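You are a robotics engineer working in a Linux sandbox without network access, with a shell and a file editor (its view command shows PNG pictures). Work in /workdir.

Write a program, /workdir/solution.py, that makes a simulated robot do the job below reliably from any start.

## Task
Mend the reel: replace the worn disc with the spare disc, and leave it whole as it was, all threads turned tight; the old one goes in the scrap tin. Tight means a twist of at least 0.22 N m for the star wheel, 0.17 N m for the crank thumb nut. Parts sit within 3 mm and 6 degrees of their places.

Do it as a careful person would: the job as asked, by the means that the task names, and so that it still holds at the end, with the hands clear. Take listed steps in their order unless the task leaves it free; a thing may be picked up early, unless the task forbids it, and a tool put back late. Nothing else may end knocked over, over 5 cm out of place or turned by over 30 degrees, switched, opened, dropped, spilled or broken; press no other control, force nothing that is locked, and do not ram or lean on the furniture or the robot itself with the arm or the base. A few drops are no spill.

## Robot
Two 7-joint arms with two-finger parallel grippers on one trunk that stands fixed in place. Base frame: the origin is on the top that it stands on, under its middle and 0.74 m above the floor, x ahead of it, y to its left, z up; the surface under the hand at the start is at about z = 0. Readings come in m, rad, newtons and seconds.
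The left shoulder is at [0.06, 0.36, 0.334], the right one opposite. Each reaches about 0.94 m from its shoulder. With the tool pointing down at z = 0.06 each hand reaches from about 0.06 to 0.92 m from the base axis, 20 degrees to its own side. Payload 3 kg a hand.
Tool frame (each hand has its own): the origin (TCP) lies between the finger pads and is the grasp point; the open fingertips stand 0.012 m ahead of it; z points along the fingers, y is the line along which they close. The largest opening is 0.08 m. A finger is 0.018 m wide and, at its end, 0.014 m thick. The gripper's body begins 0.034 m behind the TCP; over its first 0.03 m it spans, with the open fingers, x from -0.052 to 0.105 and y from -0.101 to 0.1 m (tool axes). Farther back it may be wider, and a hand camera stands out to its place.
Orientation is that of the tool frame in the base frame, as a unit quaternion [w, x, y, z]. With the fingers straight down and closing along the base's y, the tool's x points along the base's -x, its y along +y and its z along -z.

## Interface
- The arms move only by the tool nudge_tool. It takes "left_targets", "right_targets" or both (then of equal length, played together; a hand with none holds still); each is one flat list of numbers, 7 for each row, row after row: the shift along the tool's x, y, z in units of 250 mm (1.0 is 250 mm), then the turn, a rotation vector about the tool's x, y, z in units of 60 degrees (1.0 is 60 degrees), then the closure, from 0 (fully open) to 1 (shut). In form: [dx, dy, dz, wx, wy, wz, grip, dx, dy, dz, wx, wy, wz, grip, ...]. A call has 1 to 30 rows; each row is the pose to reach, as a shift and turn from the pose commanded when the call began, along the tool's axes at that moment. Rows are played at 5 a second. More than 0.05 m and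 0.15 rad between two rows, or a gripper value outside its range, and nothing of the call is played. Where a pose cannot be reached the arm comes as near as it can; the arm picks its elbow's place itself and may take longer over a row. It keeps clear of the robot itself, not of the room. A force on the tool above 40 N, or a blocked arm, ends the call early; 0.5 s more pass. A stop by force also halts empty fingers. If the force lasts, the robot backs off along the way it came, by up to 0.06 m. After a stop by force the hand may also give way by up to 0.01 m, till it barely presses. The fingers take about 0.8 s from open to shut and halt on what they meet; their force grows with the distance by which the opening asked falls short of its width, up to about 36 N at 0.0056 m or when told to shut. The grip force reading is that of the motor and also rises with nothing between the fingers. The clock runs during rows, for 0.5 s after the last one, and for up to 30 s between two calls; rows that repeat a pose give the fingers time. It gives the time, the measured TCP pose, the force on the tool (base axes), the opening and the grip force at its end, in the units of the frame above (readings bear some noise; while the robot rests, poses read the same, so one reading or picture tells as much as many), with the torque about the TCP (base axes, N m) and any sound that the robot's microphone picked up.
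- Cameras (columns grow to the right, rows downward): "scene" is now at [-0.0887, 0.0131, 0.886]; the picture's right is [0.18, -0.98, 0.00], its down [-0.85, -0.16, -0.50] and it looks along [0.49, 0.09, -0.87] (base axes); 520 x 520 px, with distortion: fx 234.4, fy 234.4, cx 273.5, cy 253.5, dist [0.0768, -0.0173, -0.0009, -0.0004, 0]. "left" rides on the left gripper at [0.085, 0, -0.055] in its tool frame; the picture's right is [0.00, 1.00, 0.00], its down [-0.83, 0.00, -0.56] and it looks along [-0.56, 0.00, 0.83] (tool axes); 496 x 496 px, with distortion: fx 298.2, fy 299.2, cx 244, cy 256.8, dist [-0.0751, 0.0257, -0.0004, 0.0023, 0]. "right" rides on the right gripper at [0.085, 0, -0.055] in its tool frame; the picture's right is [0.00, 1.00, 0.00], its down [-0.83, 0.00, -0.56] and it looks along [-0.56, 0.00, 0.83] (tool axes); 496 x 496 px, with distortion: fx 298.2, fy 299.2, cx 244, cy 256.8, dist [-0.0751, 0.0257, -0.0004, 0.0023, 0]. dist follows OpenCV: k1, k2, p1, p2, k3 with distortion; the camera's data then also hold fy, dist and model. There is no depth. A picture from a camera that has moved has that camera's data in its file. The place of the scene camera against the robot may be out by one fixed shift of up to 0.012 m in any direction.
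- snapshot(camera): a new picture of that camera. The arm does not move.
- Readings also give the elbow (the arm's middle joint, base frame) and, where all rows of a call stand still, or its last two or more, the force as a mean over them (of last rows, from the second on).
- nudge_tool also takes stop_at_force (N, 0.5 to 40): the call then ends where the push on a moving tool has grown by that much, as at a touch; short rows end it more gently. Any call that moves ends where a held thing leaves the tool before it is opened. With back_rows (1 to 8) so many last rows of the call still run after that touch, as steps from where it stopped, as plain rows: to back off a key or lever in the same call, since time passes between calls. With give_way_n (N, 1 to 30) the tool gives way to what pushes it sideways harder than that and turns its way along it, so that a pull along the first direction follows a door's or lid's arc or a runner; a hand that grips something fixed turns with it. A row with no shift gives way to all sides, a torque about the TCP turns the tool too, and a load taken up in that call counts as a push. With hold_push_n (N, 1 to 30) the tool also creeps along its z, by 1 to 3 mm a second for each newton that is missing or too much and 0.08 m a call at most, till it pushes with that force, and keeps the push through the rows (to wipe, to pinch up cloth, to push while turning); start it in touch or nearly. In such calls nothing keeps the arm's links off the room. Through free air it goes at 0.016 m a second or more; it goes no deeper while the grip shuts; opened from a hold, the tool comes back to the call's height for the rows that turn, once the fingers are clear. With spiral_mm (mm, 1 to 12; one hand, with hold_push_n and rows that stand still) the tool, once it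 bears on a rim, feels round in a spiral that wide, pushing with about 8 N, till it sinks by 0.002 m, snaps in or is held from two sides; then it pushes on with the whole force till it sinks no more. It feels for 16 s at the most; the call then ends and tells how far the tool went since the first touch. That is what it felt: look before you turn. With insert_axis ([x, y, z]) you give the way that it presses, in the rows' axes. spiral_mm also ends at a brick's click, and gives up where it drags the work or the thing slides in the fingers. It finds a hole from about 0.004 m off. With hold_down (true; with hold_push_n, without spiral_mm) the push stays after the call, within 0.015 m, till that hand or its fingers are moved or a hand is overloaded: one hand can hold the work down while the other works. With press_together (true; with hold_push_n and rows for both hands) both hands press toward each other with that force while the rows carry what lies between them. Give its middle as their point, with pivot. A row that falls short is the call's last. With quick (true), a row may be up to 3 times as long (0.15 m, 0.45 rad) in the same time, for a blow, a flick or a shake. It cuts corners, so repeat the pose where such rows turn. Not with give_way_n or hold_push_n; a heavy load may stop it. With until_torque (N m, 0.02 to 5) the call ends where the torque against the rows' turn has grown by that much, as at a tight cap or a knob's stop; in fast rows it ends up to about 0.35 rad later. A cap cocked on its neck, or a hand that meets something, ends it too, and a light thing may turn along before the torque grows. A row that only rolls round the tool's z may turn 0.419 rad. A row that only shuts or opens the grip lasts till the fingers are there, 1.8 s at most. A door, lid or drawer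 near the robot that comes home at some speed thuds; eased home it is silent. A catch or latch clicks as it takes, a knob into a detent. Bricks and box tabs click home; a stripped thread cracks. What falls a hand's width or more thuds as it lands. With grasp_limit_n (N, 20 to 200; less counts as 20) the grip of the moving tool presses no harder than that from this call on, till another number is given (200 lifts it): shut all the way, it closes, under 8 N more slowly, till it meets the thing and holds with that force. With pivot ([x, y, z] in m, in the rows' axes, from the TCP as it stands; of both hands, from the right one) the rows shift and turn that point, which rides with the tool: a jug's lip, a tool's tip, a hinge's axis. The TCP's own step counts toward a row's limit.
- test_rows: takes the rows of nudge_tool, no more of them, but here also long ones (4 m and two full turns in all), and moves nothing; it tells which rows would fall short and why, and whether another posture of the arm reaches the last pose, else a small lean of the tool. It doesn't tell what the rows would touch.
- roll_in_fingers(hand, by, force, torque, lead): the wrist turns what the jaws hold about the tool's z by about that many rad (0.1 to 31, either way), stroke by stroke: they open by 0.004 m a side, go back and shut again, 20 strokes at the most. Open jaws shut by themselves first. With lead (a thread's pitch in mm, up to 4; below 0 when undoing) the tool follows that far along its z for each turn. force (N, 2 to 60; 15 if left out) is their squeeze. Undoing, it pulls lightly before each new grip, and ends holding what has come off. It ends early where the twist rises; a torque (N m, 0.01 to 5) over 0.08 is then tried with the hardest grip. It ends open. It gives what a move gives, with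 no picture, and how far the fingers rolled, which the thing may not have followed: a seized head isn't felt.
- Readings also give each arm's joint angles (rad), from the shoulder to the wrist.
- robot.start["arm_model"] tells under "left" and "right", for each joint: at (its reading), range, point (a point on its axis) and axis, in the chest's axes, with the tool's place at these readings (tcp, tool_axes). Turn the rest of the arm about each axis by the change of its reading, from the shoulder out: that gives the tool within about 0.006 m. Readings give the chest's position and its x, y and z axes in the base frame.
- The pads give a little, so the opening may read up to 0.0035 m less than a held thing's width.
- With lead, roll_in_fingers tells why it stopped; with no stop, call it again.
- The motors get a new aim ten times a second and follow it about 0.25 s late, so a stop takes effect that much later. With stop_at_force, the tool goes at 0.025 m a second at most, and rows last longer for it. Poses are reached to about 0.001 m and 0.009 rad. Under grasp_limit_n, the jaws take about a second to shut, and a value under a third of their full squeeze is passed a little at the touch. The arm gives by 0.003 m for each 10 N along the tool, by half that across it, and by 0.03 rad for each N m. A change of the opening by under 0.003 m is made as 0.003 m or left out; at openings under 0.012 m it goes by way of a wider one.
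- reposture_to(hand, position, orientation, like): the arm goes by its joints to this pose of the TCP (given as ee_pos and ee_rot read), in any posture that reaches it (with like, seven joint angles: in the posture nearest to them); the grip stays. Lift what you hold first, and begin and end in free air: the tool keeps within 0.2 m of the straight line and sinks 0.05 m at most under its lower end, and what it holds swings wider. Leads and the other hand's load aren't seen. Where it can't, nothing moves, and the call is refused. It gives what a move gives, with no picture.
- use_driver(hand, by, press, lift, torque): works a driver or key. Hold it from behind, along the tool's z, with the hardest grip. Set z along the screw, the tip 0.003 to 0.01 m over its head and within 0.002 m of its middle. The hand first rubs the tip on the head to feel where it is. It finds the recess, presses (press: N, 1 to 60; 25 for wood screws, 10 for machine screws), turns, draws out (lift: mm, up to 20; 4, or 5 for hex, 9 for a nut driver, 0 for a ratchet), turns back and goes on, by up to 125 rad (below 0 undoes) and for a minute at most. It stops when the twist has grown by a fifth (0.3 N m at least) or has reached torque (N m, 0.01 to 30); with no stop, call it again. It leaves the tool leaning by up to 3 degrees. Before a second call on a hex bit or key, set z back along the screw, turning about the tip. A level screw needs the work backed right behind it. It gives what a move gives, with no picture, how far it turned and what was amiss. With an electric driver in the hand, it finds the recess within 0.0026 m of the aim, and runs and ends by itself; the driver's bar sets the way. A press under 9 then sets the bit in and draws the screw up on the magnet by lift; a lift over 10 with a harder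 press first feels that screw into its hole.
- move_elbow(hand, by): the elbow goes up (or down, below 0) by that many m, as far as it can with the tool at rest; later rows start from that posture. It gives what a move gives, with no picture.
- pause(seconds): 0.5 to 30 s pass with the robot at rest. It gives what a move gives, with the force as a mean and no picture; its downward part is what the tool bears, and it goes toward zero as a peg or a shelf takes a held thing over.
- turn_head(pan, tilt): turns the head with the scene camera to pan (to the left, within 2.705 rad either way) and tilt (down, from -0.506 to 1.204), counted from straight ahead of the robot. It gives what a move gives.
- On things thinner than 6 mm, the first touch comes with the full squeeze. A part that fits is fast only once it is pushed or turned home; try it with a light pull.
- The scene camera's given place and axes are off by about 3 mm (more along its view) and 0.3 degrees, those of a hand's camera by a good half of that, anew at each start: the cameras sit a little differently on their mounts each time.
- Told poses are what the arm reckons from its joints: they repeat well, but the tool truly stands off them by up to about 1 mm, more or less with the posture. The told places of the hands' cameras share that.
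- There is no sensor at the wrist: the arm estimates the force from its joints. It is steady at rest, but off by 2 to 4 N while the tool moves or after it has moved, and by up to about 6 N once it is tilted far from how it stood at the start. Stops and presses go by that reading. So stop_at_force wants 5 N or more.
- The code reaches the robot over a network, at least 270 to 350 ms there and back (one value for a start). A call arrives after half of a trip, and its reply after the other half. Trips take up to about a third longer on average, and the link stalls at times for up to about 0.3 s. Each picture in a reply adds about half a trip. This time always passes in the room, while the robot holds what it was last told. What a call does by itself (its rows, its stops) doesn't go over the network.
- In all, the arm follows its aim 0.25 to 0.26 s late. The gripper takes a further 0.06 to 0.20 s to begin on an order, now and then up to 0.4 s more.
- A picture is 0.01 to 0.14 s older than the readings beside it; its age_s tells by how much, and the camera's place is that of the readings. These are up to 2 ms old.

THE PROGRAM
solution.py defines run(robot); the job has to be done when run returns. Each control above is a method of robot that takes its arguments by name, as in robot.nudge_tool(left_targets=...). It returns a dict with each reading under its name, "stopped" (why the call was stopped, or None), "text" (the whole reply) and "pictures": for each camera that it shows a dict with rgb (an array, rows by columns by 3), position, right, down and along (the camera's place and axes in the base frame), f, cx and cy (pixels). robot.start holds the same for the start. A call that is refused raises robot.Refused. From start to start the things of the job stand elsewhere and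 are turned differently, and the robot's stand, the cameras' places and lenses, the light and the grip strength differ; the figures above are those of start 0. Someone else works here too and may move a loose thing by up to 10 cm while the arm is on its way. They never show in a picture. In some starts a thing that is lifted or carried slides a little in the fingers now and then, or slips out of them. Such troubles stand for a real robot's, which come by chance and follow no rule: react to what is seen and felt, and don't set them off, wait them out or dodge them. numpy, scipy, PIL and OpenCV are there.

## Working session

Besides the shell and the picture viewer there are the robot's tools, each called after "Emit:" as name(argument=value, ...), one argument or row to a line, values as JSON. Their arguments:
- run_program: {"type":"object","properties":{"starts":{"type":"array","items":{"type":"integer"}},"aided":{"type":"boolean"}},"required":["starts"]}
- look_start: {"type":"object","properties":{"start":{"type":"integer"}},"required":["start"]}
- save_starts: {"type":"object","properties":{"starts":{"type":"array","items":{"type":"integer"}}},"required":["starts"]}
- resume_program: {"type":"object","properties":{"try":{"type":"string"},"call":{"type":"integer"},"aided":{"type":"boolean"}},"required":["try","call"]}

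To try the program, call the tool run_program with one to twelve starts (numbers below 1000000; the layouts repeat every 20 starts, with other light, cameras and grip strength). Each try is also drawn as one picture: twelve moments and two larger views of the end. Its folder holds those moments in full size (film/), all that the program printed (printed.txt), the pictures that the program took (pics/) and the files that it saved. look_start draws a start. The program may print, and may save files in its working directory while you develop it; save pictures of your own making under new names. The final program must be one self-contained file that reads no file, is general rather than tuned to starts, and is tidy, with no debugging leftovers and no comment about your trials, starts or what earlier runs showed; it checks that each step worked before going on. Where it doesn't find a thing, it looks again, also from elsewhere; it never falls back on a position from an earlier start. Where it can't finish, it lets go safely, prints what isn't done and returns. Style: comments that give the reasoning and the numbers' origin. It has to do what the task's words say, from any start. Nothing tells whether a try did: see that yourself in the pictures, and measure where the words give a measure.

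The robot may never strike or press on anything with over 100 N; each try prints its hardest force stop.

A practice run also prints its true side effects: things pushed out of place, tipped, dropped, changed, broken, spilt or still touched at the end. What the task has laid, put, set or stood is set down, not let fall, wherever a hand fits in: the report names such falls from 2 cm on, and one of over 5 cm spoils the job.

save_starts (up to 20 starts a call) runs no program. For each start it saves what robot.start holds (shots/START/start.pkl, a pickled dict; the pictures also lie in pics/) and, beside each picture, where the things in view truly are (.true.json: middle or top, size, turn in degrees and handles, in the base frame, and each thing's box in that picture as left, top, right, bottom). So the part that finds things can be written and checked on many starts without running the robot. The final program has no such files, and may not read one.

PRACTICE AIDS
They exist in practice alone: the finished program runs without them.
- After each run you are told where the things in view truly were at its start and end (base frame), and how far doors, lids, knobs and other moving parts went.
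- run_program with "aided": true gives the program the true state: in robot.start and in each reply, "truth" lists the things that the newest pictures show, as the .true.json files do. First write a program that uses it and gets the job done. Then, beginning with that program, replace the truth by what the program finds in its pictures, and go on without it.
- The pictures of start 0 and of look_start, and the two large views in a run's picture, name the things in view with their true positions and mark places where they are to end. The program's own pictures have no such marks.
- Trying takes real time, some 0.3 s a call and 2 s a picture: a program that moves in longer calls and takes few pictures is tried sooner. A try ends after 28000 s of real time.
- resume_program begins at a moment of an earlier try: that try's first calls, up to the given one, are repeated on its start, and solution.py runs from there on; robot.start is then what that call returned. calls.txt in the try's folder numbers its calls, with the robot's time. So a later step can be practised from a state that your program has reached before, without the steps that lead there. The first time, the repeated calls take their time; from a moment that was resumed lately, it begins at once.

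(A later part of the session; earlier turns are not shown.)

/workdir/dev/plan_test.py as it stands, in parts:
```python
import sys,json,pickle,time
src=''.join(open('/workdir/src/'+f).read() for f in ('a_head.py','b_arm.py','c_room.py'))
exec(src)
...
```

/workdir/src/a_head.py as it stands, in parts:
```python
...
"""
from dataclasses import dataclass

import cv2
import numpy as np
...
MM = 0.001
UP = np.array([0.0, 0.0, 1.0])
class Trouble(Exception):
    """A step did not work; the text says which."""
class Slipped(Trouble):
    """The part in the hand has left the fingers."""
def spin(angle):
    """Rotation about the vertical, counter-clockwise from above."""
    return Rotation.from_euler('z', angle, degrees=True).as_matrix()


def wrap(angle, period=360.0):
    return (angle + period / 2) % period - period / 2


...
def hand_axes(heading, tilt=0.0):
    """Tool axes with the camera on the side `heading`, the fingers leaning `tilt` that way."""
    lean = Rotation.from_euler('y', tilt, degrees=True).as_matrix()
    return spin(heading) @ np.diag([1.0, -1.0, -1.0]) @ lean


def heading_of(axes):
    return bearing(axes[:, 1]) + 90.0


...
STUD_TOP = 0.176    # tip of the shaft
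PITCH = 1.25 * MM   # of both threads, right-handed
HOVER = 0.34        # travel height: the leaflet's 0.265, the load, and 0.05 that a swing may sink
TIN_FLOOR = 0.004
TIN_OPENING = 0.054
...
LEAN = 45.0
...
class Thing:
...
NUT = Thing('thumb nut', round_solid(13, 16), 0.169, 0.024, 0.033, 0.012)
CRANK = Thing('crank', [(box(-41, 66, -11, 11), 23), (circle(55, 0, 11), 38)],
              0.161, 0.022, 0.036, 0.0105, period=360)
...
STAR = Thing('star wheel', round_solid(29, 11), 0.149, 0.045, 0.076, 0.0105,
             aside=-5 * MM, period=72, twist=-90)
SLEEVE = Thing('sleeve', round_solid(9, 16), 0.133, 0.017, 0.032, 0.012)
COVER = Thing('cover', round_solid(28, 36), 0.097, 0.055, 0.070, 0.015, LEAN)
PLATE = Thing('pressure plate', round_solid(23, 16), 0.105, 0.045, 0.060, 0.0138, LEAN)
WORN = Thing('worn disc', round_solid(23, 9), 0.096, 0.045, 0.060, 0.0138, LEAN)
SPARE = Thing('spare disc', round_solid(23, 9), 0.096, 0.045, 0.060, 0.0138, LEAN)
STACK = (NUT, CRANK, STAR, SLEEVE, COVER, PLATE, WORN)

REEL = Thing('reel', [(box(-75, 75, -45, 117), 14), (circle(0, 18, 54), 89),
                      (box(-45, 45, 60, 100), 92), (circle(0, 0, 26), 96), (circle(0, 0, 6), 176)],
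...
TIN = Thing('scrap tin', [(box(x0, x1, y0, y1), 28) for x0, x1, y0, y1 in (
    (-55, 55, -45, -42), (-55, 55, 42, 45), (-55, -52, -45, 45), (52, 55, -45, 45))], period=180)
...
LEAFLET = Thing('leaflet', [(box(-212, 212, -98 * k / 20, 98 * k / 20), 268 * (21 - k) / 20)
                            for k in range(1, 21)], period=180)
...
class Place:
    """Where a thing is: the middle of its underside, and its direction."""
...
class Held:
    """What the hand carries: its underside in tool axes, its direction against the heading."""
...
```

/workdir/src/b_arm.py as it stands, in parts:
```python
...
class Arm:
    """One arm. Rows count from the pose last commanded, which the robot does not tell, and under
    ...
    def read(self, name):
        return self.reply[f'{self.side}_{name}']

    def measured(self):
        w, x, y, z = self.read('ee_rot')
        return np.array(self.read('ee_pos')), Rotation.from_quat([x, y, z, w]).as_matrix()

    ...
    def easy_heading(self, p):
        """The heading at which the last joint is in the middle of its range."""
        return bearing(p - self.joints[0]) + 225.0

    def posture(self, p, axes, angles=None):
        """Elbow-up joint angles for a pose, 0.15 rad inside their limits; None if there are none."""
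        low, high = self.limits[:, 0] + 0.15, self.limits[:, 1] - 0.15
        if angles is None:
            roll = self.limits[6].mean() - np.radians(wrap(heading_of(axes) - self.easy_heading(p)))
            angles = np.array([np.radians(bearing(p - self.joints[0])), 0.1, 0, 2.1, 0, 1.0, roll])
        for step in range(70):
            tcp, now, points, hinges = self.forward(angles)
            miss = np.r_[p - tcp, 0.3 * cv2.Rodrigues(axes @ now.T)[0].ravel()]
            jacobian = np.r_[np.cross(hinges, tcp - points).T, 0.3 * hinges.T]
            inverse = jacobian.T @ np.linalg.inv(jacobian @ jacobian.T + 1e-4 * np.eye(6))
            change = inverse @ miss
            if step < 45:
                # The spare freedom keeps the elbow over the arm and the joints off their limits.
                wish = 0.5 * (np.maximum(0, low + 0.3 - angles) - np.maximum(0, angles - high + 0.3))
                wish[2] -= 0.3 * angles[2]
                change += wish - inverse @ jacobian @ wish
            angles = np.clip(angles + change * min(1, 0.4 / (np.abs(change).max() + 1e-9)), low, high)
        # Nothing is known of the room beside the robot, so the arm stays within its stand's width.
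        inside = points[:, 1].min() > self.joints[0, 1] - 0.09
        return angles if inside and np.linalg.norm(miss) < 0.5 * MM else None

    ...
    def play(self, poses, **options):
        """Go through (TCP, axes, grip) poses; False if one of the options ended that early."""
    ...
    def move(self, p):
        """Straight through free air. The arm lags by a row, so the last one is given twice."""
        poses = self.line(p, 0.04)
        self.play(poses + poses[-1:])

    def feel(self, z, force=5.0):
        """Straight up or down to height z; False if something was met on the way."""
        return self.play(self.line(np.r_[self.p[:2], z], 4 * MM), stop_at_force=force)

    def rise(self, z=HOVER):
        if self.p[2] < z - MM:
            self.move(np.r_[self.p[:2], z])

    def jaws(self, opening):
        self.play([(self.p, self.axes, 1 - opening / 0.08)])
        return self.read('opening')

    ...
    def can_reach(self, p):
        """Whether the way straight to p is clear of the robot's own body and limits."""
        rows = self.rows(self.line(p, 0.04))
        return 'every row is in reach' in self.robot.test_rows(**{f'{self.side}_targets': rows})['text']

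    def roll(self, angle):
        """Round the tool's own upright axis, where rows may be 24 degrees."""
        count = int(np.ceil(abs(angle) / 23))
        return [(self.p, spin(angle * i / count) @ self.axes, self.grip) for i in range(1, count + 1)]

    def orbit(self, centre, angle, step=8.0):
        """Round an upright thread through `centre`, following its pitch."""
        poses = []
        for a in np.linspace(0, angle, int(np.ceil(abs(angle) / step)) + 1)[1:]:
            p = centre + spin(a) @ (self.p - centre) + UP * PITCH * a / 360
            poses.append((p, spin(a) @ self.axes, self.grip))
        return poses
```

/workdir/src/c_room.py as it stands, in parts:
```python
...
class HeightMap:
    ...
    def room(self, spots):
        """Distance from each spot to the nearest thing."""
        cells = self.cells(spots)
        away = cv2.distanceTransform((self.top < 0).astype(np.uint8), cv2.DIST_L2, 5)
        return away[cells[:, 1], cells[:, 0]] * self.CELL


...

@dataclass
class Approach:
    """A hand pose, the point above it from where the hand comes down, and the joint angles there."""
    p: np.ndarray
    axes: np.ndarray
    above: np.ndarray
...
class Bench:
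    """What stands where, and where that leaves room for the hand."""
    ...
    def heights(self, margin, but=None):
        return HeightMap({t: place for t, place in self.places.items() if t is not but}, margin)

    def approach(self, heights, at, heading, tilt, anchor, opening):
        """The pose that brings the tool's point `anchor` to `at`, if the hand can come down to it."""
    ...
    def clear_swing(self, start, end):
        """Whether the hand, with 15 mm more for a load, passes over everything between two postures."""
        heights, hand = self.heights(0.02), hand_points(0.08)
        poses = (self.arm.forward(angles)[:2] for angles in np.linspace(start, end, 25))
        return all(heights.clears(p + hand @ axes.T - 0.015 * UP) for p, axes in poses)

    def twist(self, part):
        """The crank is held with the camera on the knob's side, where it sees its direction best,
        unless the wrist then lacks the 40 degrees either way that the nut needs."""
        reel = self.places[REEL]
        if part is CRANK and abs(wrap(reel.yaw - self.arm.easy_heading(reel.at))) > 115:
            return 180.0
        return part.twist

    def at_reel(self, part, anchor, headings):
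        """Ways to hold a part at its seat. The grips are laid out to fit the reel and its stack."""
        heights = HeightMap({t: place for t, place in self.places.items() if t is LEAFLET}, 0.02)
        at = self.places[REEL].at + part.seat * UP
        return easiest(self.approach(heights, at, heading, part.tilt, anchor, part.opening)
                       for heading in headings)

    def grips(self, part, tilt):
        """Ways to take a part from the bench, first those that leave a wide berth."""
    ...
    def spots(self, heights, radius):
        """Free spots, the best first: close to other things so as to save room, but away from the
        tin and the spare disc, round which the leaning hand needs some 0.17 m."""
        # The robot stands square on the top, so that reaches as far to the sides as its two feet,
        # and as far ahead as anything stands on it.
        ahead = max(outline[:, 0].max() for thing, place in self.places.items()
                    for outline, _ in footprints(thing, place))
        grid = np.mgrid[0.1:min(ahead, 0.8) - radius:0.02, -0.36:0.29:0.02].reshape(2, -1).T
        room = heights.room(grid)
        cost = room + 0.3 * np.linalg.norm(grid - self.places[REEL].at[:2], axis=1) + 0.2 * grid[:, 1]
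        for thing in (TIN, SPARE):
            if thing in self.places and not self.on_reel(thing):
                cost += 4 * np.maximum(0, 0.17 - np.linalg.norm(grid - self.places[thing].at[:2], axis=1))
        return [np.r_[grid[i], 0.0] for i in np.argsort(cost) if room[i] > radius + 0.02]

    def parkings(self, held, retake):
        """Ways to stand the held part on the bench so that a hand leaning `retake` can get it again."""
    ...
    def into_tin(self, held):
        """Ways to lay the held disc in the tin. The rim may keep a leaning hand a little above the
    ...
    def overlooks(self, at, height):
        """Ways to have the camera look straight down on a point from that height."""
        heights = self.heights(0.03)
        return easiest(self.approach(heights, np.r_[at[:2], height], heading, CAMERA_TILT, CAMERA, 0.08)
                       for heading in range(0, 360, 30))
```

```bash
cd /workdir; cut -c1-170 runs/014_start0/printed.txt | sed -e 's/p [0-9. -]* e /e /' | head -70
```

```text
turned 0 t467 e 0.1 0.6 0.7 yaw 90.0 dy 0.0 F 0.2 3.8 0.3 Tz 0.04 w 51.8 ff 36.2  
turned 0 t469 e 0.9 -0.3 0.5 yaw -18.3 dy -0.3 F 1.1 -0.1 0.3 Tz 0.01 w 51.8 ff 35.8  
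    star 126.0 [0.154, 0.165] 0
turned 1 t478 e 0.2 0.1 -0.5 yaw 89.4 dy -0.6 F 2.0 2.3 0.6 Tz -0.05 w 51.8 ff 36.5  
turned 1 t480 e 0.3 -0.1 -1.0 yaw -18.6 dy -0.6 F 3.5 0.3 -0.9 Tz -0.01 w 51.8 ff 37.0  
    star -90.0 [0.153, 0.164] 0
turned 2 t492 e 0.2 -0.3 -0.5 yaw 89.5 dy -0.5 F 0.7 2.7 -2.9 Tz 0.1 w 51.8 ff 36.2  
turned 2 t494 e 0.2 -0.1 -1.1 yaw -18.4 dy -0.4 F 0.6 0.4 -3.2 Tz 0.02 w 51.8 ff 36.0  
    star 54.0 [0.152, 0.163] 0
turned 3 t505 e 0.2 0.1 -1.3 yaw 89.4 dy -0.6 F 0.5 0.5 1.1 Tz 0.05 w 51.8 ff 35.7  
turned 3 t507 e 0.5 -0.3 -1.7 yaw -18.9 dy -0.9 F 0.2 -2.1 0.8 Tz -0.03 w 51.8 ff 35.8  
    star -162.0 [0.151, 0.162] 0
turned 4 t518 e 0.2 -0.8 0.0 yaw 89.4 dy -0.6 F -0.5 0.1 0.3 Tz 0.02 w 51.8 ff 35.7  
turned 4 t520 e -0.2 -0.1 -0.7 yaw -18.9 dy -0.9 F -3.4 -0.2 1.3 Tz -0.18 w 51.8 ff 35.6  
    star -18.0 [0.15, 0.161] 0
turned 5 t532 e 0.3 -0.5 -1.2 yaw 89.6 dy -0.4 F 1.1 1.7 0.2 Tz -0.1 w 51.8 ff 35.9  
turned 5 t535 e 0.0 -0.2 -1.5 yaw -18.5 dy -0.5 F 1.1 2.2 -2.2 Tz -0.13 w 51.8 ff 35.7  
    star 125.0 [0.15, 0.161] 0
turned 6 t550 e 0.3 -0.2 -0.9 yaw 89.7 dy -0.3 F 0.0 -3.1 -0.4 Tz -0.07 w 51.8 ff 36.2  
turned 6 t557 e 0.2 -0.4 -1.2 yaw -18.1 dy -0.1 F -0.1 -1.1 0.8 Tz 0.01 w 51.8 ff 36.0  
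    star -91.0 [0.149, 0.16] 0
turned 7 t567 e 0.0 0.0 0.0 yaw 177.8 dy 0.0 F -0.1 2.0 -0.3 Tz -0.21 w 51.8 ff 35.9 stopped in row 6 (right hand): the torque grew by the amount aske
    star -110.0 [0.149, 0.16] 0
step t569 e 0.0 0.0 0.0 yaw 177.6 dy 1.3 F -1.6 -1.1 -0.1 Tz 0.24 w 51.8 ff 36.2  
[("right joints allow a turn about the tool's z of", [4.189, -2.269])]
step t570 e -0.1 -0.1 -0.1 yaw 175.8 dy 0.9 F 0.9 1.7 0.7 Tz 0.38 w 51.8 ff 35.8  
[("right joints allow a turn about the tool's z of", [4.189, -2.269])]
step t571 e -0.2 -0.1 -0.1 yaw 174.7 dy 1.4 F -1.0 -2.0 3.8 Tz 0.35 w 51.8 ff 36.2  
    star -113.0 [0.149, 0.16] 0
[("right joints allow a turn about the tool's z of", [4.189, -2.269])]
step t573 e 0.3 -0.4 -0.2 yaw 172.4 dy 0.6 F 0.9 0.8 -1.3 Tz 0.3 w 51.8 ff 36.3  
[("right joints allow a turn about the tool's z of", [4.014, -2.269])]
step t575 e 0.6 -0.6 -0.2 yaw 171.2 dy 0.8 F -0.5 -0.7 -0.2 Tz 0.24 w 51.8 ff 35.7  
[("right joints allow a turn about the tool's z of", [4.014, -2.269])]
step t576 e 2.5 -5.1 -0.4 yaw 169.4 dy 0.6 F 4.2 -14.0 4.4 Tz -0.01 w 44.8 ff 35.0  
    star -109.0 [0.149, 0.16] 0
[("right joints allow a turn about the tool's z of", [4.014, -2.269])]
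step t578 e 2.4 -5.2 -0.4 yaw 168.1 dy 0.7 F 5.2 -15.2 2.4 Tz 0.25 w 44.8 ff 35.2  
[("right joints allow a turn about the tool's z of", [4.014, -2.443])]
step t580 e 2.2 -5.2 -0.3 yaw 166.8 dy 1.0 F 3.2 -15.8 3.3 Tz 0.17 w 44.8 ff 35.3  
[("right joints allow a turn about the tool's z of", [4.014, -2.443])]
step t581 e 2.0 -5.2 -0.3 yaw 165.3 dy 1.0 F 3.4 -15.1 -0.1 Tz 0.28 w 44.8 ff 35.0  
    star -113.0 [0.149, 0.16] 0
[("right joints allow a turn about the tool's z of", [4.014, -2.443])]
step t583 e 1.9 -5.0 -0.2 yaw 164.0 dy 1.2 F 3.2 -17.8 4.7 Tz 0.26 w 44.8 ff 35.4  
[("right joints allow a turn about the tool's z of", [4.014, -2.443])]
step t584 e 1.7 -5.1 -0.2 yaw 162.4 dy 1.1 F 3.4 -20.2 6.8 Tz 0.34 w 44.8 ff 36.0  
[("right joints allow a turn about the tool's z of", [3.84, -2.443])]
step t586 e 1.5 -5.1 -0.3 yaw 161.1 dy 1.3 F 0.9 -21.6 7.2 Tz 0.63 w 44.8 ff 35.5  
    star -116.0 [0.149, 0.16] 0
[("right joints allow a turn about the tool's z of", [3.84, -2.443])]
step t588 e 1.0 -5.1 -0.3 yaw 159.5 dy 1.2 F 0.6 -13.6 1.3 Tz 0.42 w 45.1 ff 35.7  
[("right joints allow a turn about the tool's z of", [3.84, -2.443])]
step t589 e 0.8 -5.1 -0.2 yaw 158.1 dy 1.3 F -2.2 -18.9 5.3 Tz 0.55 w 45.1 ff 36.0  
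[("right joints allow a turn about the tool's z of", [3.84, -2.618])]
step t590 e 0.6 -5.1 -0.3 yaw 156.8 dy 1.5 F -0.9 -16.7 2.4 Tz 0.6 w 45.1 ff 36.0  
    star -120.0 [0.149, 0.16] 0
[("right joints allow a turn about the tool's z of", [3.84, -2.618])]
step t592 e 0.5 -5.1 -0.5 yaw 155.3 dy 1.5 F -4.1 -17.5 3.2 Tz 0.54 w 45.1 ff 35.8  
[("right joints allow a turn about the tool's z of", [3.84, -2.618])]
step t593 e 0.4 -5.1 -0.5 yaw 154.1 dy 1.8 F -4.2 -16.6 2.5 Tz 0.51 w 45.1 ff 36.1  
[("right joints allow a turn about the tool's z of", [3.665, -2.618])]
step t595 e 0.1 -5.0 -0.5 yaw 152.3 dy 1.5 F -3.9 -21.8 6.0 Tz 0.75 w 45.1 ff 36.3  
    star -123.0 [0.149, 0.16] 0
[("right joints allow a turn about the tool's z of", [3.665, -2.618])]
step t597 e -0.1 -4.8 -0.6 yaw 151.0 dy 1.7 F 0.9 -15.3 2.4 Tz 0.67 w 45.1 ff 35.8  
[("right joints allow a turn about the tool's z of", [3.665, -2.618])]
step t598 e -0.3 -4.7 -0.6 yaw 149.4 dy 1.6 F -1.9 -18.8 6.8 Tz 0.82 w 45.1 ff 36.4  
[("right joints allow a turn about the tool's z of", [3.665, -2.793])]
step t599 e -0.6 -4.6 -0.6 yaw 148.3 dy 2.0 F -3.4 -16.4 -0.1 Tz 0.61 w 45.1 ff 35.5  
```

```bash
cd /workdir; python3 - <<'E'
a=open('src/a_head.py').read()
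a=a.replace("PITCH = 1.25 * MM   # of both threads, right-handed\n","")
a=a.replace('''REEL = Thing('reel',''','''

@dataclass(frozen=True)
class Thread:
    start: float    # height of the part's underside where the thread takes it
    length: float   # turn from there to the seat; both threads are right-handed
    sweep: float    # turn of one stroke
    tight: float    # twist that the task asks for, N m
    aim: float      # twist to be read: readings scatter by 0.07 N m, a mean of three by 0.04


# Round the nut the fingers have 36 degrees either way between the crank's knob and counterweight.
# The star's stroke is three of its five arms, so that every grip is the same.
THREADS = {NUT: Thread(0.174, 1900, 72, 0.17, 0.28), STAR: Thread(0.157, 2300, 216, 0.22, 0.34)}

REEL = Thing('reel',''').replace("WORN)\n\n\n\n@dataclass","WORN)\n\n\n@dataclass")
a=a.replace("from dataclasses import dataclass\n","from dataclasses import dataclass\nfrom itertools import islice\n")
open('src/a_head.py','w').write(a)
b=open('src/b_arm.py').read()
b=b.replace('''    def orbit(self, centre, angle, step=8.0):
        """Round an upright thread through `centre`, following its pitch."""
        poses = []
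        for a in np.linspace(0, angle, int(np.ceil(abs(angle) / step)) + 1)[1:]:
            p = centre + spin(a) @ (self.p - centre) + UP * PITCH * a / 360
''','''    def orbit(self, centre, angle, climb):
        """Round an upright thread through `centre`; rows that also shift may turn 8.6 degrees."""
        poses = []
        for a in np.linspace(0, angle, int(np.ceil(abs(angle) / 8)) + 1)[1:]:
            p = centre + spin(a) @ (self.p - centre) + UP * climb * a / angle
''')
b=b.replace("def rise(self, z=HOVER):","def rise(self, z):")
b=b.replace("for step in range(70):","for step in range(40):").replace("if step < 45:","if step < 28:")
open('src/b_arm.py','w').write(b)
r=open('src/c_room.py').read()
r=r.replace("np.mgrid[0.1:min","np.mgrid[0.18:min")
open('src/c_room.py','w').write(r)
E
cat > src/e_job.py <<'E'


# ---------------------------------------------------------------------------------------------
# The job

class Job:
    def __init__(self, robot):
        self.robot = robot
        self.arm = Arm(robot, 'right')
        self.bench = Bench(self.arm)
        self.places = self.bench.places
        self.held = None
        self.ceiling = HOVER                # where the hand came down from, and goes back up to
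        self.camera_shift = np.zeros(3)     # how the camera sits off its told place, in tool axes

    @property
    def shaft(self):
        return self.places[REEL].at

    def load(self):
        """Where the held part is."""
        p, axes = self.arm.measured()
        return Place(p + axes @ self.held.anchor, heading_of(axes) + self.held.twist)

    # Getting about

    def swing(self, way):
        now = np.array(self.arm.read('joint angles'))
        if not self.bench.clear_swing(now, way.angles):
            detours = (via for via in self.bench.overlooks(self.shaft, 0.5)
                       if self.bench.clear_swing(now, via.angles) and self.bench.clear_swing(via.angles, way.angles))
            via = next(detours, None)
            if via is None or not self.arm.swing(via.above, via.axes, via.angles):
                return False
            self.ceiling = via.above[2]
        return self.arm.swing(way.above, way.axes, way.angles)

    def go_over(self, ways):
        """Swing to above the first of these poses that the robot can come down to; None if none."""
        self.arm.rise(self.ceiling)
        for way in islice(ways, 10):
            if self.swing(way):
                self.ceiling = way.above[2]
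                if self.held and self.arm.read('opening') < self.held.part.width / 2:
                    raise Slipped('a part slipped out of the fingers')
                if self.arm.can_reach(way.p):
                    return way
        return None

    def go_to_reel(self, part, anchor, headings):
        way = self.go_over(self.bench.at_reel(part, anchor, headings))
        if way is None:
            raise Trouble(f'the hand cannot get to the seat of the {part.name}')
        return way

    # Looking

    def look(self):
        picture = self.robot.snapshot(camera='right')['pictures']['right']
        p, axes = self.arm.measured()
        view = View(picture, axes @ self.camera_shift)
        view.hide_hand(p, axes, self.arm.read('opening'))
        return view

    def look_down(self, at, height=0.48):
        """From 0.48 m the picture takes in 0.4 m all round."""
        return self.look() if self.go_over(self.bench.overlooks(at, height)) else None

    def sight(self, thing, reach=0.012):
        """Check that a thing is about where it was, and note just where."""
        place = find(self.look(), thing, self.places[thing], reach, 15)
        if place is None:
            raise Trouble(f'the {thing.name} is not where it was')
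        self.places[thing] = place
        return place

    def search(self, thing, near):
        """Look for a thing on the bench, first from over `near`, then from all round it."""
        for step in [np.zeros(3)] + [spin(a) @ [0.15, 0, 0] for a in (-90, 0, 180, 90, -45, -135)]:
            view = self.look_down(near + step)
            others = {t: place for t, place in self.places.items() if t is not thing}
            place = view and find_anywhere(view, thing, others)
            if place:
                self.places[thing] = place
                return True
        return False

    def take_stock(self):
        """Look over the loose things, and go after any that someone has moved."""
        for thing, place in list(self.places.items()):
            if thing in (REEL, LEAFLET) or place.at[2] > 0:
                continue
            view = self.look_down(place.at, 0.42)
            now = view and find(view, thing, place, 0.012, 15)
            if now:
                self.places[thing] = now
            elif not self.search(thing, place.at):
                raise Trouble(f'the {thing.name} is nowhere to be seen')

    def survey(self):
        idle = Arm(self.robot, 'left')
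        idle.move(np.array([0.30, 0.50, 0.45]))     # in front of its own shoulder, over everything
        scene = View(self.robot.snapshot(camera='scene')['pictures']['scene'])
        guess = spot_reel(scene)
        view = self.look_down(guess)
        reel = self.places[REEL] = find_anywhere(view, REEL, {})
        for part in STACK:
            self.places[part] = Place(reel.at + part.seat * UP, reel.yaw)
        self.places[LEAFLET] = find_leaflet([scene, view], reel)
        for thing in (TIN, SPARE):
            if not self.search(thing, reel.at + [0, -0.1, 0]):
                raise Trouble(f'the {thing.name} is nowhere to be seen')
        self.align()

    def align(self):
        reel = self.places[REEL]
        easy = self.arm.easy_heading(reel.at)
        seen = []
        for heading, tilt in ((easy - 90, 0), (easy + 90, 0), (easy + 30, LEAN), (easy - 90, LEAN)):
            way = self.bench.approach(self.bench.heights(0.01), reel.at + 0.235 * UP, heading, tilt, np.zeros(3), 0.08)
            if way and self.go_over([way]):
                self.arm.move(way.p)
                seen.append(find(self.look(), REEL, reel, 0.008, 4))
        self.places[REEL] = seen[0]

    # Holding and letting go

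    def close_on(self, part, tilt, z):
        """Shut the jaws on a part whose underside is at height z."""
        if abs(self.arm.jaws(0) - part.width) > 3 * MM:
            self.arm.jaws(part.opening)
            raise Trouble(f'the jaws did not close on the {part.name}')
        p, axes = self.arm.measured()
        anchor = part.anchor(tilt)
        anchor += axes.T @ UP * (z - (p + axes @ anchor)[2])
        self.held = Held(part, anchor, self.bench.twist(part), tilt)

    def off_in_grip(self):
        """How far the camera sees the held part from where it is taken to be, in tool axes."""
        held, expected = self.held, self.load()
        seen = find(self.look(), held.part, expected, 6 * MM, 10)
        if seen is None or abs(wrap(seen.yaw - expected.yaw, held.part.period or 1)) > 5:
            raise Trouble(f'the {held.part.name} sits awry in the fingers')
        return self.arm.axes.T @ (seen.at - expected.at)

    def let_go(self, opening, place=None):
        part = self.held.part
        self.places[part] = place or self.load()
        self.arm.jaws(opening)
        self.held = None

    def lower(self, z):
        """Down until the load bears, which should be with its underside at z. Gives the rest of
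        the way that was not made. A stop high up is tried twice, since noise can cause one."""
        for _ in range(2):
            self.arm.feel(self.arm.p[2] + z - self.load().at[2] - 4 * MM)
            short = self.load().at[2] - z
            if short < 3 * MM:
                break
        return short

    def set_down(self, retake):
        """Stand the held part on the bench, where a hand leaning `retake` can get it again."""
        part = self.held.part
        way = self.go_over(self.bench.parkings(self.held, retake))
        if way is None:
            raise Trouble(f'there is no room for the {part.name}')
        self.arm.move(way.p + 0.045 * UP)
        if abs(self.lower(0.0)) > 0.01:
            raise Trouble(f'something is in the way of the {part.name}')
        place = self.load()
        self.let_go(part.opening, Place(place.at * [1, 1, 0], place.yaw))
        self.arm.move(self.arm.p + 0.05 * UP)
        self.sight(part)

    def pick_up(self, part, tilts):
        """Take a part from the bench, with the first of these leans that has room."""
        for tilt in tilts:
            way = self.go_over(self.bench.grips(part, tilt))
            if way:
                break
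        else:
            raise Trouble(f'the hand cannot get at the {part.name}')
        arm, heading = self.arm, heading_of(way.axes)
        arm.jaws(part.opening)

        def aim(reach):
            place = self.sight(part, reach)
            turn = wrap(place.yaw - self.bench.twist(part) - heading, part.period) if part.period else 0
            axes = hand_axes(heading + turn, tilt)
            return place.at - axes @ part.anchor(tilt), axes

        p, axes = aim(0.012)
        arm.move(p + 0.05 * UP)
        p, axes = aim(0.008)
        arm.steer(p + 0.035 * UP, axes)
        if not arm.feel(p[2]):
            if arm.p[2] > p[2] + 3 * MM:
                raise Trouble(f'the fingers met something over the {part.name}')
            arm.move(arm.p + MM * UP)
        self.sight(part, 4 * MM)
        self.close_on(part, tilt, 0.0)
        # The jaws have centred it along their line; across that the camera tells where it is.
        self.held.anchor += self.off_in_grip() * [1, 0, 1]
        del self.places[part]
        arm.move(arm.p + 0.04 * UP)

    def get(self, part):
        """Have a part in the hand as it must be held on the reel. Where the leaning hand has no
        room, another one first moves it into the open."""
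        self.pick_up(part, (part.tilt, 0, 30, 15, -12) if part.tilt else (0,))
        if self.held.tilt != part.tilt:
            self.set_down(part.tilt)
            self.pick_up(part, (part.tilt,))

    # On the shaft

    def reach_seat(self, part, headings):
        """Put the open jaws round a part on the reel."""
        way = self.go_to_reel(part, part.anchor(part.tilt), headings)
        self.arm.jaws(part.opening)
        self.arm.move(np.r_[way.p[:2], 0.22])
        self.look()
        if not (self.arm.feel(way.p[2], 8) or self.arm.feel(way.p[2], 6)):
            raise Trouble(f'the fingers met something over the {part.name}')

    def lift_off(self):
        """Draw the held part up the shaft. Its bore can catch under the collar; a wiggle frees it."""
        arm = self.arm
        top = arm.p[2] + STUD_TOP + 0.014 - self.load().at[2]
        line = arm.p.copy()
        for _ in range(6):
            if arm.feel(top, 6):
                self.places.pop(self.held.part, None)
                return
            line[2] = arm.p[2] + 2 * MM
            corners = [line + spin(a) @ [1.5 * MM, 0, 0] for a in (0, 0, 90, 90, 180, 180, 270, 270)]
            arm.play([(p, arm.axes, arm.grip) for p in corners + [line]])
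        raise Trouble(f'the {self.held.part.name} sticks on the shaft')

    def slide_on(self, z, slack):
        """Bring the held part down the shaft till its underside is at z, feeling round on each ledge."""
        arm = self.arm
        for _ in range(5):
            if self.lower(z) < slack:
                return
            arm.play([(arm.p, arm.axes, arm.grip)] * 2, hold_push_n=6, spiral_mm=3,
                     insert_axis=(arm.axes.T @ -UP).tolist())
            arm.p, arm.axes = arm.measured()
        raise Trouble(f'the {self.held.part.name} does not go down the shaft')

    def offer(self, headings):
        """Hold the part just over the shaft, and check that it has not slid in the fingers."""
        arm, held = self.arm, self.held
        way = self.go_to_reel(held.part, held.anchor, headings)
        arm.move(way.p + (STUD_TOP + 0.014 - held.part.seat) * UP)
        if np.linalg.norm(self.off_in_grip()[[0, 2]]) > 1.5 * MM:
            raise Trouble(f'the {held.part.name} slid in the fingers')

    # Threads

    def stroke_middle(self, part):
        if part is NUT:
            return self.places[REEL].yaw - self.bench.twist(CRANK)
        return self.arm.easy_heading(self.shaft)

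    def feel_axis(self, part):
        """Shut jaws centre on a threaded part, which tells where the shaft is along their line."""
        p, axes = self.arm.measured()
        line = axes[:, 1] * [1, 1, 0]
        off = line @ (p - self.shaft) + part.aside
        self.places[REEL].at = self.shaft + 0.2 * np.clip(off, -1.5 * MM, 1.5 * MM) * line

    def regrip(self, part, back, z):
        """Open, roll back and shut again, on a threaded part with its underside at z."""
        arm = self.arm
        axes = hand_axes(heading_of(arm.axes) + back)
        p = self.shaft + z * UP - axes @ part.anchor(0)
        loose = 1 - part.opening / 0.08
        arm.play([(arm.p, arm.axes, loose)] + [(q, turned, loose) for q, turned, _ in arm.roll(back)]
                 + [(p, axes, loose)] * 2)
        self.held = None
        self.close_on(part, 0, z)
        self.feel_axis(part)

    def comes_away(self, part):
        """A pull of 3 mm is 10 N on a thread that still holds, and the hand then hardly rises."""
        arm = self.arm
        low, before = arm.p, arm.measured()[0][2]
        arm.play([(low + 3 * MM * UP, arm.axes, arm.grip)] * 2)
        free = arm.measured()[0][2] - before > 1.6 * MM and arm.feel(low[2] + 7 * MM, 6)
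        if not free:
            arm.play([(low, arm.axes, arm.grip)] * 2)
        return free

    def unscrew(self, part):
        arm, thread = self.arm, THREADS[part]
        first = self.stroke_middle(part) - thread.sweep / 2
        if part is STAR:
            self.go_to_reel(part, part.anchor(0), [first])
            arm.move(np.r_[arm.p[:2], 0.22])
            first += wrap(self.sight(part, 4 * MM, 36).yaw - part.twist - first, part.period)
        self.reach_seat(part, [first])
        self.close_on(part, 0, part.seat)
        climb = (thread.start - part.seat) * thread.sweep / thread.length
        for stroke in range(1, int(1.6 * thread.length / thread.sweep)):
            arm.play(arm.orbit(self.shaft, thread.sweep, climb))
            self.feel_axis(part)
            if stroke * thread.sweep > 0.7 * thread.length and self.comes_away(part):
                return
            self.regrip(part, -thread.sweep, min(part.seat + stroke * climb, thread.start))
        raise Trouble(f'the {part.name} does not come off')

    def screw_on(self, part):
        arm, thread = self.arm, THREADS[part]
        climb = (thread.start - part.seat) * thread.sweep / thread.length
        for _ in range(4):
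            self.offer([self.stroke_middle(part) + thread.sweep / 2])
            self.slide_on(thread.start, 1.5 * MM)
            arm.play([(arm.p - MM * UP, arm.axes, arm.grip)] + arm.orbit(self.shaft, -thread.sweep, -climb - MM))
            if not self.comes_away(part):
                break
            self.lift_off()
        else:
            raise Trouble(f'the thread does not take the {part.name}')
        self.places[part] = Place(self.shaft + part.seat * UP)

        # Whole strokes till most of a turn before the seat. What they read is the reading's zero.
        z, running = thread.start - climb, []
        for _ in range(int((thread.length - 250) / thread.sweep) - 1):
            self.regrip(part, thread.sweep, z)
            first = heading_of(arm.axes)
            whole = arm.play(arm.orbit(self.shaft, -thread.sweep, -climb), until_torque=0.4)
            z -= climb
            if not whole:
                break
            running.append(arm.read('torque')[2])
        self.tighten(part, np.median(running) if running else 0.0, first)

    def tighten(self, part, zero, first):
        """Turn in steps and read the twist at rest. At the seat it grows by 0.025 N m a degree."""
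        arm, thread = self.arm, THREADS[part]
        twists = [0.0] * 3
        for _ in range(int(900 / thread.sweep)):
            back = round(wrap(first - heading_of(arm.axes) - 120) + 120, 3)
            self.regrip(part, part.period * round(back / part.period) if part.period else back, part.seat)
            turned = 0
            while turned < thread.sweep:
                step = 2 if max(twists[-2:]) > 0.14 else 6
                arm.play(arm.orbit(self.shaft, -step, 0))
                turned += step
                twists.append(arm.read('torque')[2] - zero)
                if np.mean(twists[-3:]) > thread.aim:
                    print(f'{part.name} tight: {np.mean(twists[-3:]):.2f} N m')
                    self.let_go(part.opening, Place(self.shaft + part.seat * UP, self.load().yaw))
                    return
        raise Trouble(f'the {part.name} does not get tight')

    # The steps

    def headings(self, part):
        return [self.places[REEL].yaw - self.bench.twist(part)] if part is CRANK else range(0, 360, 15)

    def take_off(self, part):
        if part in THREADS:
            self.unscrew(part)
        else:
            self.reach_seat(part, self.headings(part))
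            self.close_on(part, part.tilt, part.seat)
        self.lift_off()
        self.off_in_grip()

    def scrap(self):
        """Lay the held disc in the tin. If the leaning hand has no room there, take it upright."""
        way = self.go_over(self.bench.into_tin(self.held))
        if way is None and self.held.tilt:
            self.set_down(0)
            self.pick_up(WORN, (0,))
            way = self.go_over(self.bench.into_tin(self.held))
        if way is None:
            raise Trouble('the hand cannot get into the tin')
        planned = self.places[TIN].at
        for above in (0.09, 0.05):
            self.arm.move(way.p + self.sight(TIN).at - planned + above * UP)
        self.sight(TIN, 4 * MM)
        self.arm.feel(way.p[2] - MM)
        if self.load().at[2] > TIN_FLOOR + 0.016:
            raise Trouble('the hand met something over the tin')
        self.let_go(TIN_OPENING, Place(self.load().at * [1, 1, 0] + TIN_FLOOR * UP))
        self.arm.feel(self.arm.p[2] + 0.05)
        self.sight(TIN)
        self.sight(WORN, 0.03)

    def remove(self, part):
        self.take_off(part)
        if part is WORN:
            self.scrap()
        else:
            self.set_down(part.tilt)

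    def fit(self, part):
        self.get(part)
        if part in THREADS:
            self.screw_on(part)
        else:
            self.offer(self.headings(part))
            self.slide_on(part.seat, 3 * MM)
            self.let_go(part.opening, Place(self.shaft + part.seat * UP, self.load().yaw))
        self.arm.feel(0.22, 8)
        self.sight(part, 3 * MM)

    def steps(self):
        return ([(self.remove, part) for part in STACK]
                + [(self.fit, part) for part in (SPARE,) + STACK[-2::-1]])
E
python3 - <<'E'
j=open('/workdir/src/e_job.py').read()
j=j.replace("def sight(self, thing, reach=0.012):","def sight(self, thing, reach=0.012, turn=15):").replace("self.places[thing], reach, 15)","self.places[thing], reach, turn)")
j=j.replace("""            arm.play([(arm.p - MM * UP, arm.axes, arm.grip)] + arm.orbit(self.shaft, -thread.sweep, -climb - MM))""","""            arm.play(arm.orbit(self.shaft, -thread.sweep, -climb))""")
open('/workdir/src/e_job.py','w').write(j)
b=open('/workdir/src/b_arm.py').read()
b=b.replace('''    def feel(self, z''','''    def steer(self, p, axes):
        """A short move with a turn about the vertical."""
        turn = wrap(heading_of(axes) - heading_of(self.axes))
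        count = int(max(abs(turn) / 8, np.linalg.norm(p - self.p) / 0.04)) + 1
        poses = [(self.p + (p - self.p) * i / count, spin(turn * i / count) @ self.axes, self.grip)
                 for i in range(1, count + 1)]
        self.play(poses + poses[-1:])

    def feel(self, z''')
open('/workdir/src/b_arm.py','w').write(b)
E
cat > dev/stub.py <<'E'


# ---- dev: truth instead of vision
import pickle, traceback
NAMES = {NUT: 'crank thumb nut', CRANK: 'reel crank', STAR: 'star wheel', SLEEVE: 'spacer sleeve', COVER: 'drag cover', PLATE: 'pressure plate',
         WORN: 'worn disc', SPARE: 'spare disc', TIN: 'troll scrap', LEAFLET: 'leaflet', REEL: 'drag cover'}
class Dev: truth = {}; known = {}; queries = []; snaps = 0; job = None
def true_place(thing, T):
    t = T.get(NAMES[thing])
    if thing is TIN and not t: t = T.get('scrap tin')
    if thing is REEL and not t: t = T.get('crank thumb nut')
    if not t: return None
    c = np.array(t.get('centre', t.get('top')), float); yaw = t['yaw']
    c -= spin(yaw) @ [{CRANK: 0.0125, STAR: 0.00235}.get(thing, 0), 0, 0]
    c[2] = (t.get('foot_top_z') or [0])[0] if thing not in (REEL, TIN, LEAFLET) else 0
    return Place(c, yaw)
def note(view, thing, guess, reach, turn, kind):
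    tp = true_place(thing, view.truth); j = Dev.job
    Dev.queries.append(dict(snap=view.snap, kind=kind, thing=thing.name, guess=guess and (guess.at.copy(), guess.yaw), reach=reach, turn=turn,
        true=tp and (tp.at, tp.yaw), truth=view.truth, hand=getattr(view, 'hand', None), held=j.held and (j.held.part.name, j.held.anchor.copy(), j.held.twist, j.held.tilt),
        places={t.name: (p.at.copy(), p.yaw) for t, p in j.places.items() if p}))
    return tp
class View:
    def __init__(self, picture, shift=0): self.truth = Dev.truth; self.snap = Dev.snaps
    def hide_hand(self, p, axes, opening): self.hand = (p, axes, opening)
def find(view, thing, guess, reach, turn):
    tp = note(view, thing, guess, reach, turn, 'near') or true_place(thing, Dev.known) and (print('  (not in view)', thing.name) or guess)
    if tp is None or np.abs(tp.at - guess.at)[:2].max() > reach: print('  FIND fails', thing.name, tp, guess); return None
    return Place(np.r_[tp.at[:2], guess.at[2]], guess.yaw + wrap(tp.yaw - guess.yaw, thing.period) if thing.period else guess.yaw)
def find_anywhere(view, thing, others): return note(view, thing, None, None, None, 'any')
def spot_reel(scene): return note(scene, REEL, None, None, None, 'scene').at
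def find_leaflet(views, reel):
    return note(views[1], LEAFLET, None, None, None, 'leaflet') or true_place(LEAFLET, Dev.known)
E
cat > dev/harness.py <<'E'


# ---- dev harness
class Spy:
    def __init__(s, robot): s.r = robot; s.start = robot.start; s.Refused = robot.Refused; s.n = 0; s.log = open('trace.txt', 'w'); s.ymin = 0
    def __getattr__(s, name):
        f = getattr(s.r, name)
        def call(**kw):
            try: rep = f(**kw)
            except s.r.Refused as e:
                s.log.write(f'REFUSED {name} {e}\n'); print('  REFUSED', name, str(e)[:200]); raise
            s.n += 1
            if name == 'snapshot':
                Dev.snaps += 1; Dev.truth = {t['name']: t for t in rep.get('truth', [])}; Dev.known.update(Dev.truth)
            who = '/'.join(fr.name for fr in traceback.extract_stack()[-6:-1] if fr.name not in ('play', 'call', 'run'))
            if 'right_ee_pos' in rep:
                g = lambda v, k=1, n=1: ' '.join('%.*f' % (n, x * k) for x in v)
                w, x, y, z = rep['right_ee_rot']; R = Rotation.from_quat([x, y, z, w]).as_matrix(); s.ymin = min(s.ymin, rep['right_elbow'][1])
                s.log.write(f"{s.n} t{rep['t']:.0f} {who} p {g(rep['right_ee_pos'], 1000)} h {heading_of(R):.1f} F {g(rep['right_force'])} Tz {rep['right_torque'][2]} w {rep['right_opening'] * 1000:.1f} ff {rep['right_finger_force']}"
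                            + (f" q {g(rep['right_joint angles'], 1, 2)}" if name == 'reposture_to' or 'rise' in who else '') + f" {(rep.get('stopped') or '')[-110:]} {rep.get('sound') or ''}\n")
                if rep.get('sound'): print('  SOUND', s.n, rep['sound'])
                s.t = rep['t']
            else: s.log.write(f"{s.n} {who} {name} {rep['text'][:160] if name == 'test_rows' else Dev.snaps}\n")
            s.log.flush()
            return rep
        return call
def dump_state(job):
    return dict(places={t.name: (p.at.tolist(), float(p.yaw)) for t, p in job.places.items()}, p=job.arm.p.tolist(), axes=job.arm.axes.tolist(), grip=job.arm.grip, ceiling=float(job.ceiling), shift=job.camera_shift.tolist())
def run(robot):
    robot = Spy(robot); Dev.known.update({t['name']: t for t in robot.start.get('truth', [])}); states = {}
    try:
        first = 0
        if RESUME:
            robot.start = dict(robot.start, arm_model=RESUME['arm_model'])
        job = Dev.job = Job(robot)
        if RESUME:
            things = {t.name: t for t in NAMES}; first = RESUME['step']
            job.places.update({things[n]: Place(np.array(a), y) for n, (a, y) in RESUME['places'].items()})
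            job.arm.p, job.arm.axes, job.arm.grip, job.ceiling, job.camera_shift = np.array(RESUME['p']), np.array(RESUME['axes']), RESUME['grip'], RESUME['ceiling'], np.array(RESUME['shift'])
        else: job.survey()
        for i, (step, part) in enumerate(job.steps()):
            if i < first: continue
            states[i] = dict(dump_state(job), step=i, call=robot.n + (RESUME['call'] if RESUME else 0), arm_model=robot.start['arm_model'])
            print(f'step {i} {step.__name__} {part.name} call {robot.n} t {getattr(robot, "t", 0):.0f} shaft', (job.shaft[:2] * 1000).round(2))
            step(part)
        job.arm.rise(job.ceiling); job.look(); print('DONE', robot.n, robot.t, 'elbow y', robot.ymin)
    except Exception:
        print(traceback.format_exc()[-900:]); job.look(); print({n: (t.get('centre'), t['yaw'], t.get('tilt')) for n, t in Dev.truth.items()})
    pickle.dump(dict(queries=Dev.queries, states=states), open('dev.pkl', 'wb'))
E
cat > dev/build.py <<'E'
"""build.py MODE [run step]: MODE stub | dev | final"""
import sys,pickle,glob
S='/workdir/src/'; D='/workdir/dev/'; mode=sys.argv[1]; rd=lambda f: open(f).read()
base=rd(S+'a_head.py')+'\n\n'+rd(S+'b_arm.py').rstrip()+'\n\n\n'+rd(S+'c_room.py')
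res='None'
if len(sys.argv)>2:
    d=glob.glob(f'/workdir/runs/{sys.argv[2]}_*')[0]; st=pickle.load(open(glob.glob(d+'/**/dev.pkl',recursive=True)[0],'rb'))['states'][int(sys.argv[3])]; res=repr(st); print(d,'call',st['call'])
if mode=='stub': out=base+rd(D+'stub.py')+rd(S+'e_job.py')+f'\nRESUME = {res}\n'+rd(D+'harness.py')
open('/workdir/solution.py','w').write(out)
E
python3 dev/build.py stub; python3 -c "exec(open('solution.py').read())"; head -5 runs/019_start0/calls.txt; grep -n "snapshot\|test_rows" runs/019_start0/calls.txt | head -3; wc -l runs/019_start0/calls.txt
```

```text
1 2.5 s nudge_tool
2 6.0 s nudge_tool
3 8.1 s nudge_tool
4 10.1 s nudge_tool
5 14.4 s nudge_tool
35:35 188.5 s snapshot
37:37 191.2 s snapshot
44:44 204.2 s snapshot
208 runs/019_start0/calls.txt
```

```bash
cd /workdir; python3 - <<'E'
j=open('/workdir/src/e_job.py').read()
j=j.replace("""            arm.play(arm.orbit(self.shaft, -thread.sweep, -climb))
            if not self.comes_away""","""            arm.move(arm.p - MM * UP)       # about 3 N, to let the thread bite
            arm.play(arm.orbit(self.shaft, -thread.sweep, -climb))
            if not self.comes_away""")
j=j.replace("""        low, before = arm.p, arm.measured()[0][2]
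        arm.play([(low + 3 * MM * UP, arm.axes, arm.grip)] * 2)
        free = arm.measured()[0][2] - before > 1.6 * MM and arm.feel(low[2] + 7 * MM, 6)
""","""        low = np.r_[arm.p[:2], arm.measured()[0][2]]
        arm.play([(low + 3 * MM * UP, arm.axes, arm.grip)] * 2)
        free = arm.measured()[0][2] - low[2] > 1.6 * MM and arm.feel(low[2] + 7 * MM, 6)
""")
open('/workdir/src/e_job.py','w').write(j)
E
python3 dev/build.py stub
```

```text
(no output)
```

Emit:
run_program(
  starts=[0],
  aided=true,
)

```text
start 0: the program ran to its end; ended at 615 s after 280 calls; force stops 0; side effects: none; picture: runs/021_start0/film.png
truly, at the start (base frame, m): spare disc middle [0.291, -0.066, 0.005], turned 71.0 degrees; drag cover middle [0.352, 0.1, 0.115], turned -90.0 degrees; reel crank middle [0.352, 0.087, 0.18], turned -90.0 degrees; star wheel middle [0.352, 0.098, 0.154], turned -90.0 degrees; crank thumb nut middle [0.352, 0.1, 0.177], turned -90.0 degrees; troll scrap top [0.417, -0.176, 0.004], turned -106.0 degrees; leaflet middle [0.576, 0.19, 0.133], turned -92.0 degrees; scrap tin middle [0.417, -0.176, 0.014], turned -106.0 degrees
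truly, at the end (base frame, m): spare disc middle [0.291, -0.066, 0.005], turned 71.0 degrees; pressure plate middle [0.352, 0.099, 0.113], turned -83.0 degrees; drag cover middle [0.379, -0.3, 0.018], turned 111.0 degrees; spacer sleeve middle [0.54, -0.12, 0.008], turned 169.0 degrees; reel crank middle [0.21, 0.088, 0.019], turned 40.0 degrees; star wheel middle [0.5, -0.282, 0.006], turned -117.0 degrees; crank thumb nut middle [0.52, -0.18, 0.008], turned -177.0 degrees; troll scrap top [0.417, -0.176, 0.004], turned -106.0 degrees; leaflet middle [0.576, 0.19, 0.133], turned -92.0 degrees; scrap tin middle [0.417, -0.176, 0.014], turned -106.0 degrees
step 0 remove thumb nut call 30 t 42 shaft [352. 100.]
step 1 remove crank call 150 t 281 shaft [352.67 100.23]
step 2 remove star wheel call 168 t 318 shaft [352.67 100.23]
step 3 remove sleeve call 230 t 508 shaft [351.9  100.45]
step 4 remove cover call 248 t 547 shaft [351.9  100.45]
step 5 remove pressure plate call 270 t 594 shaft [351.9  100.45]
Traceback (most recent call last):
  File "solution.py", line 999, in run
    step(part)
    ~~~~^^^^^^
  File "solution.py", line 933, in remove
    self.take_off(part)
    ~~~~~~~~~~~~~^^^^^^
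  File "solution.py", line 907, in take_off
    self.close_on(part, part.tilt, part.seat)
    ~~~~~~~~~~~~~^^^^^^^^^^^^^^^^^^^^^^^^^^^^
  File "solution.py", line 669, in close_on
    raise Trouble(f'the jaws did not close on the {part.name}')
<run_path>.Trouble: the jaws did not close on the pressure plate

{'spare disc': ([0.291, -0.066, 0.005], 71.0, 0), 'pressure plate': ([0.352, 0.099, 0.113], -83.0, 0), 'drag cover': ([0.379, -0.3, 0.018], 111.0, 0), 'spacer sleeve': ([0.54, -0.12, 0.008], 169.0, 0), 'reel crank': ([0.21, 0.088, 0.019], 40.0, 0), 'star wheel': ([0.5, -0.282, 0.006], -117.0, 0), 'crank thumb nut': ([0.52, -0.18, 0.008], -177.0, 0), 'troll scrap': (None, -106.0, None), 'leaflet': ([0.576, 0.19, 0.133], -92.0, 0), 'scrap tin': ([0.417, -0.176, 0.014], -106.0, 0)}
```

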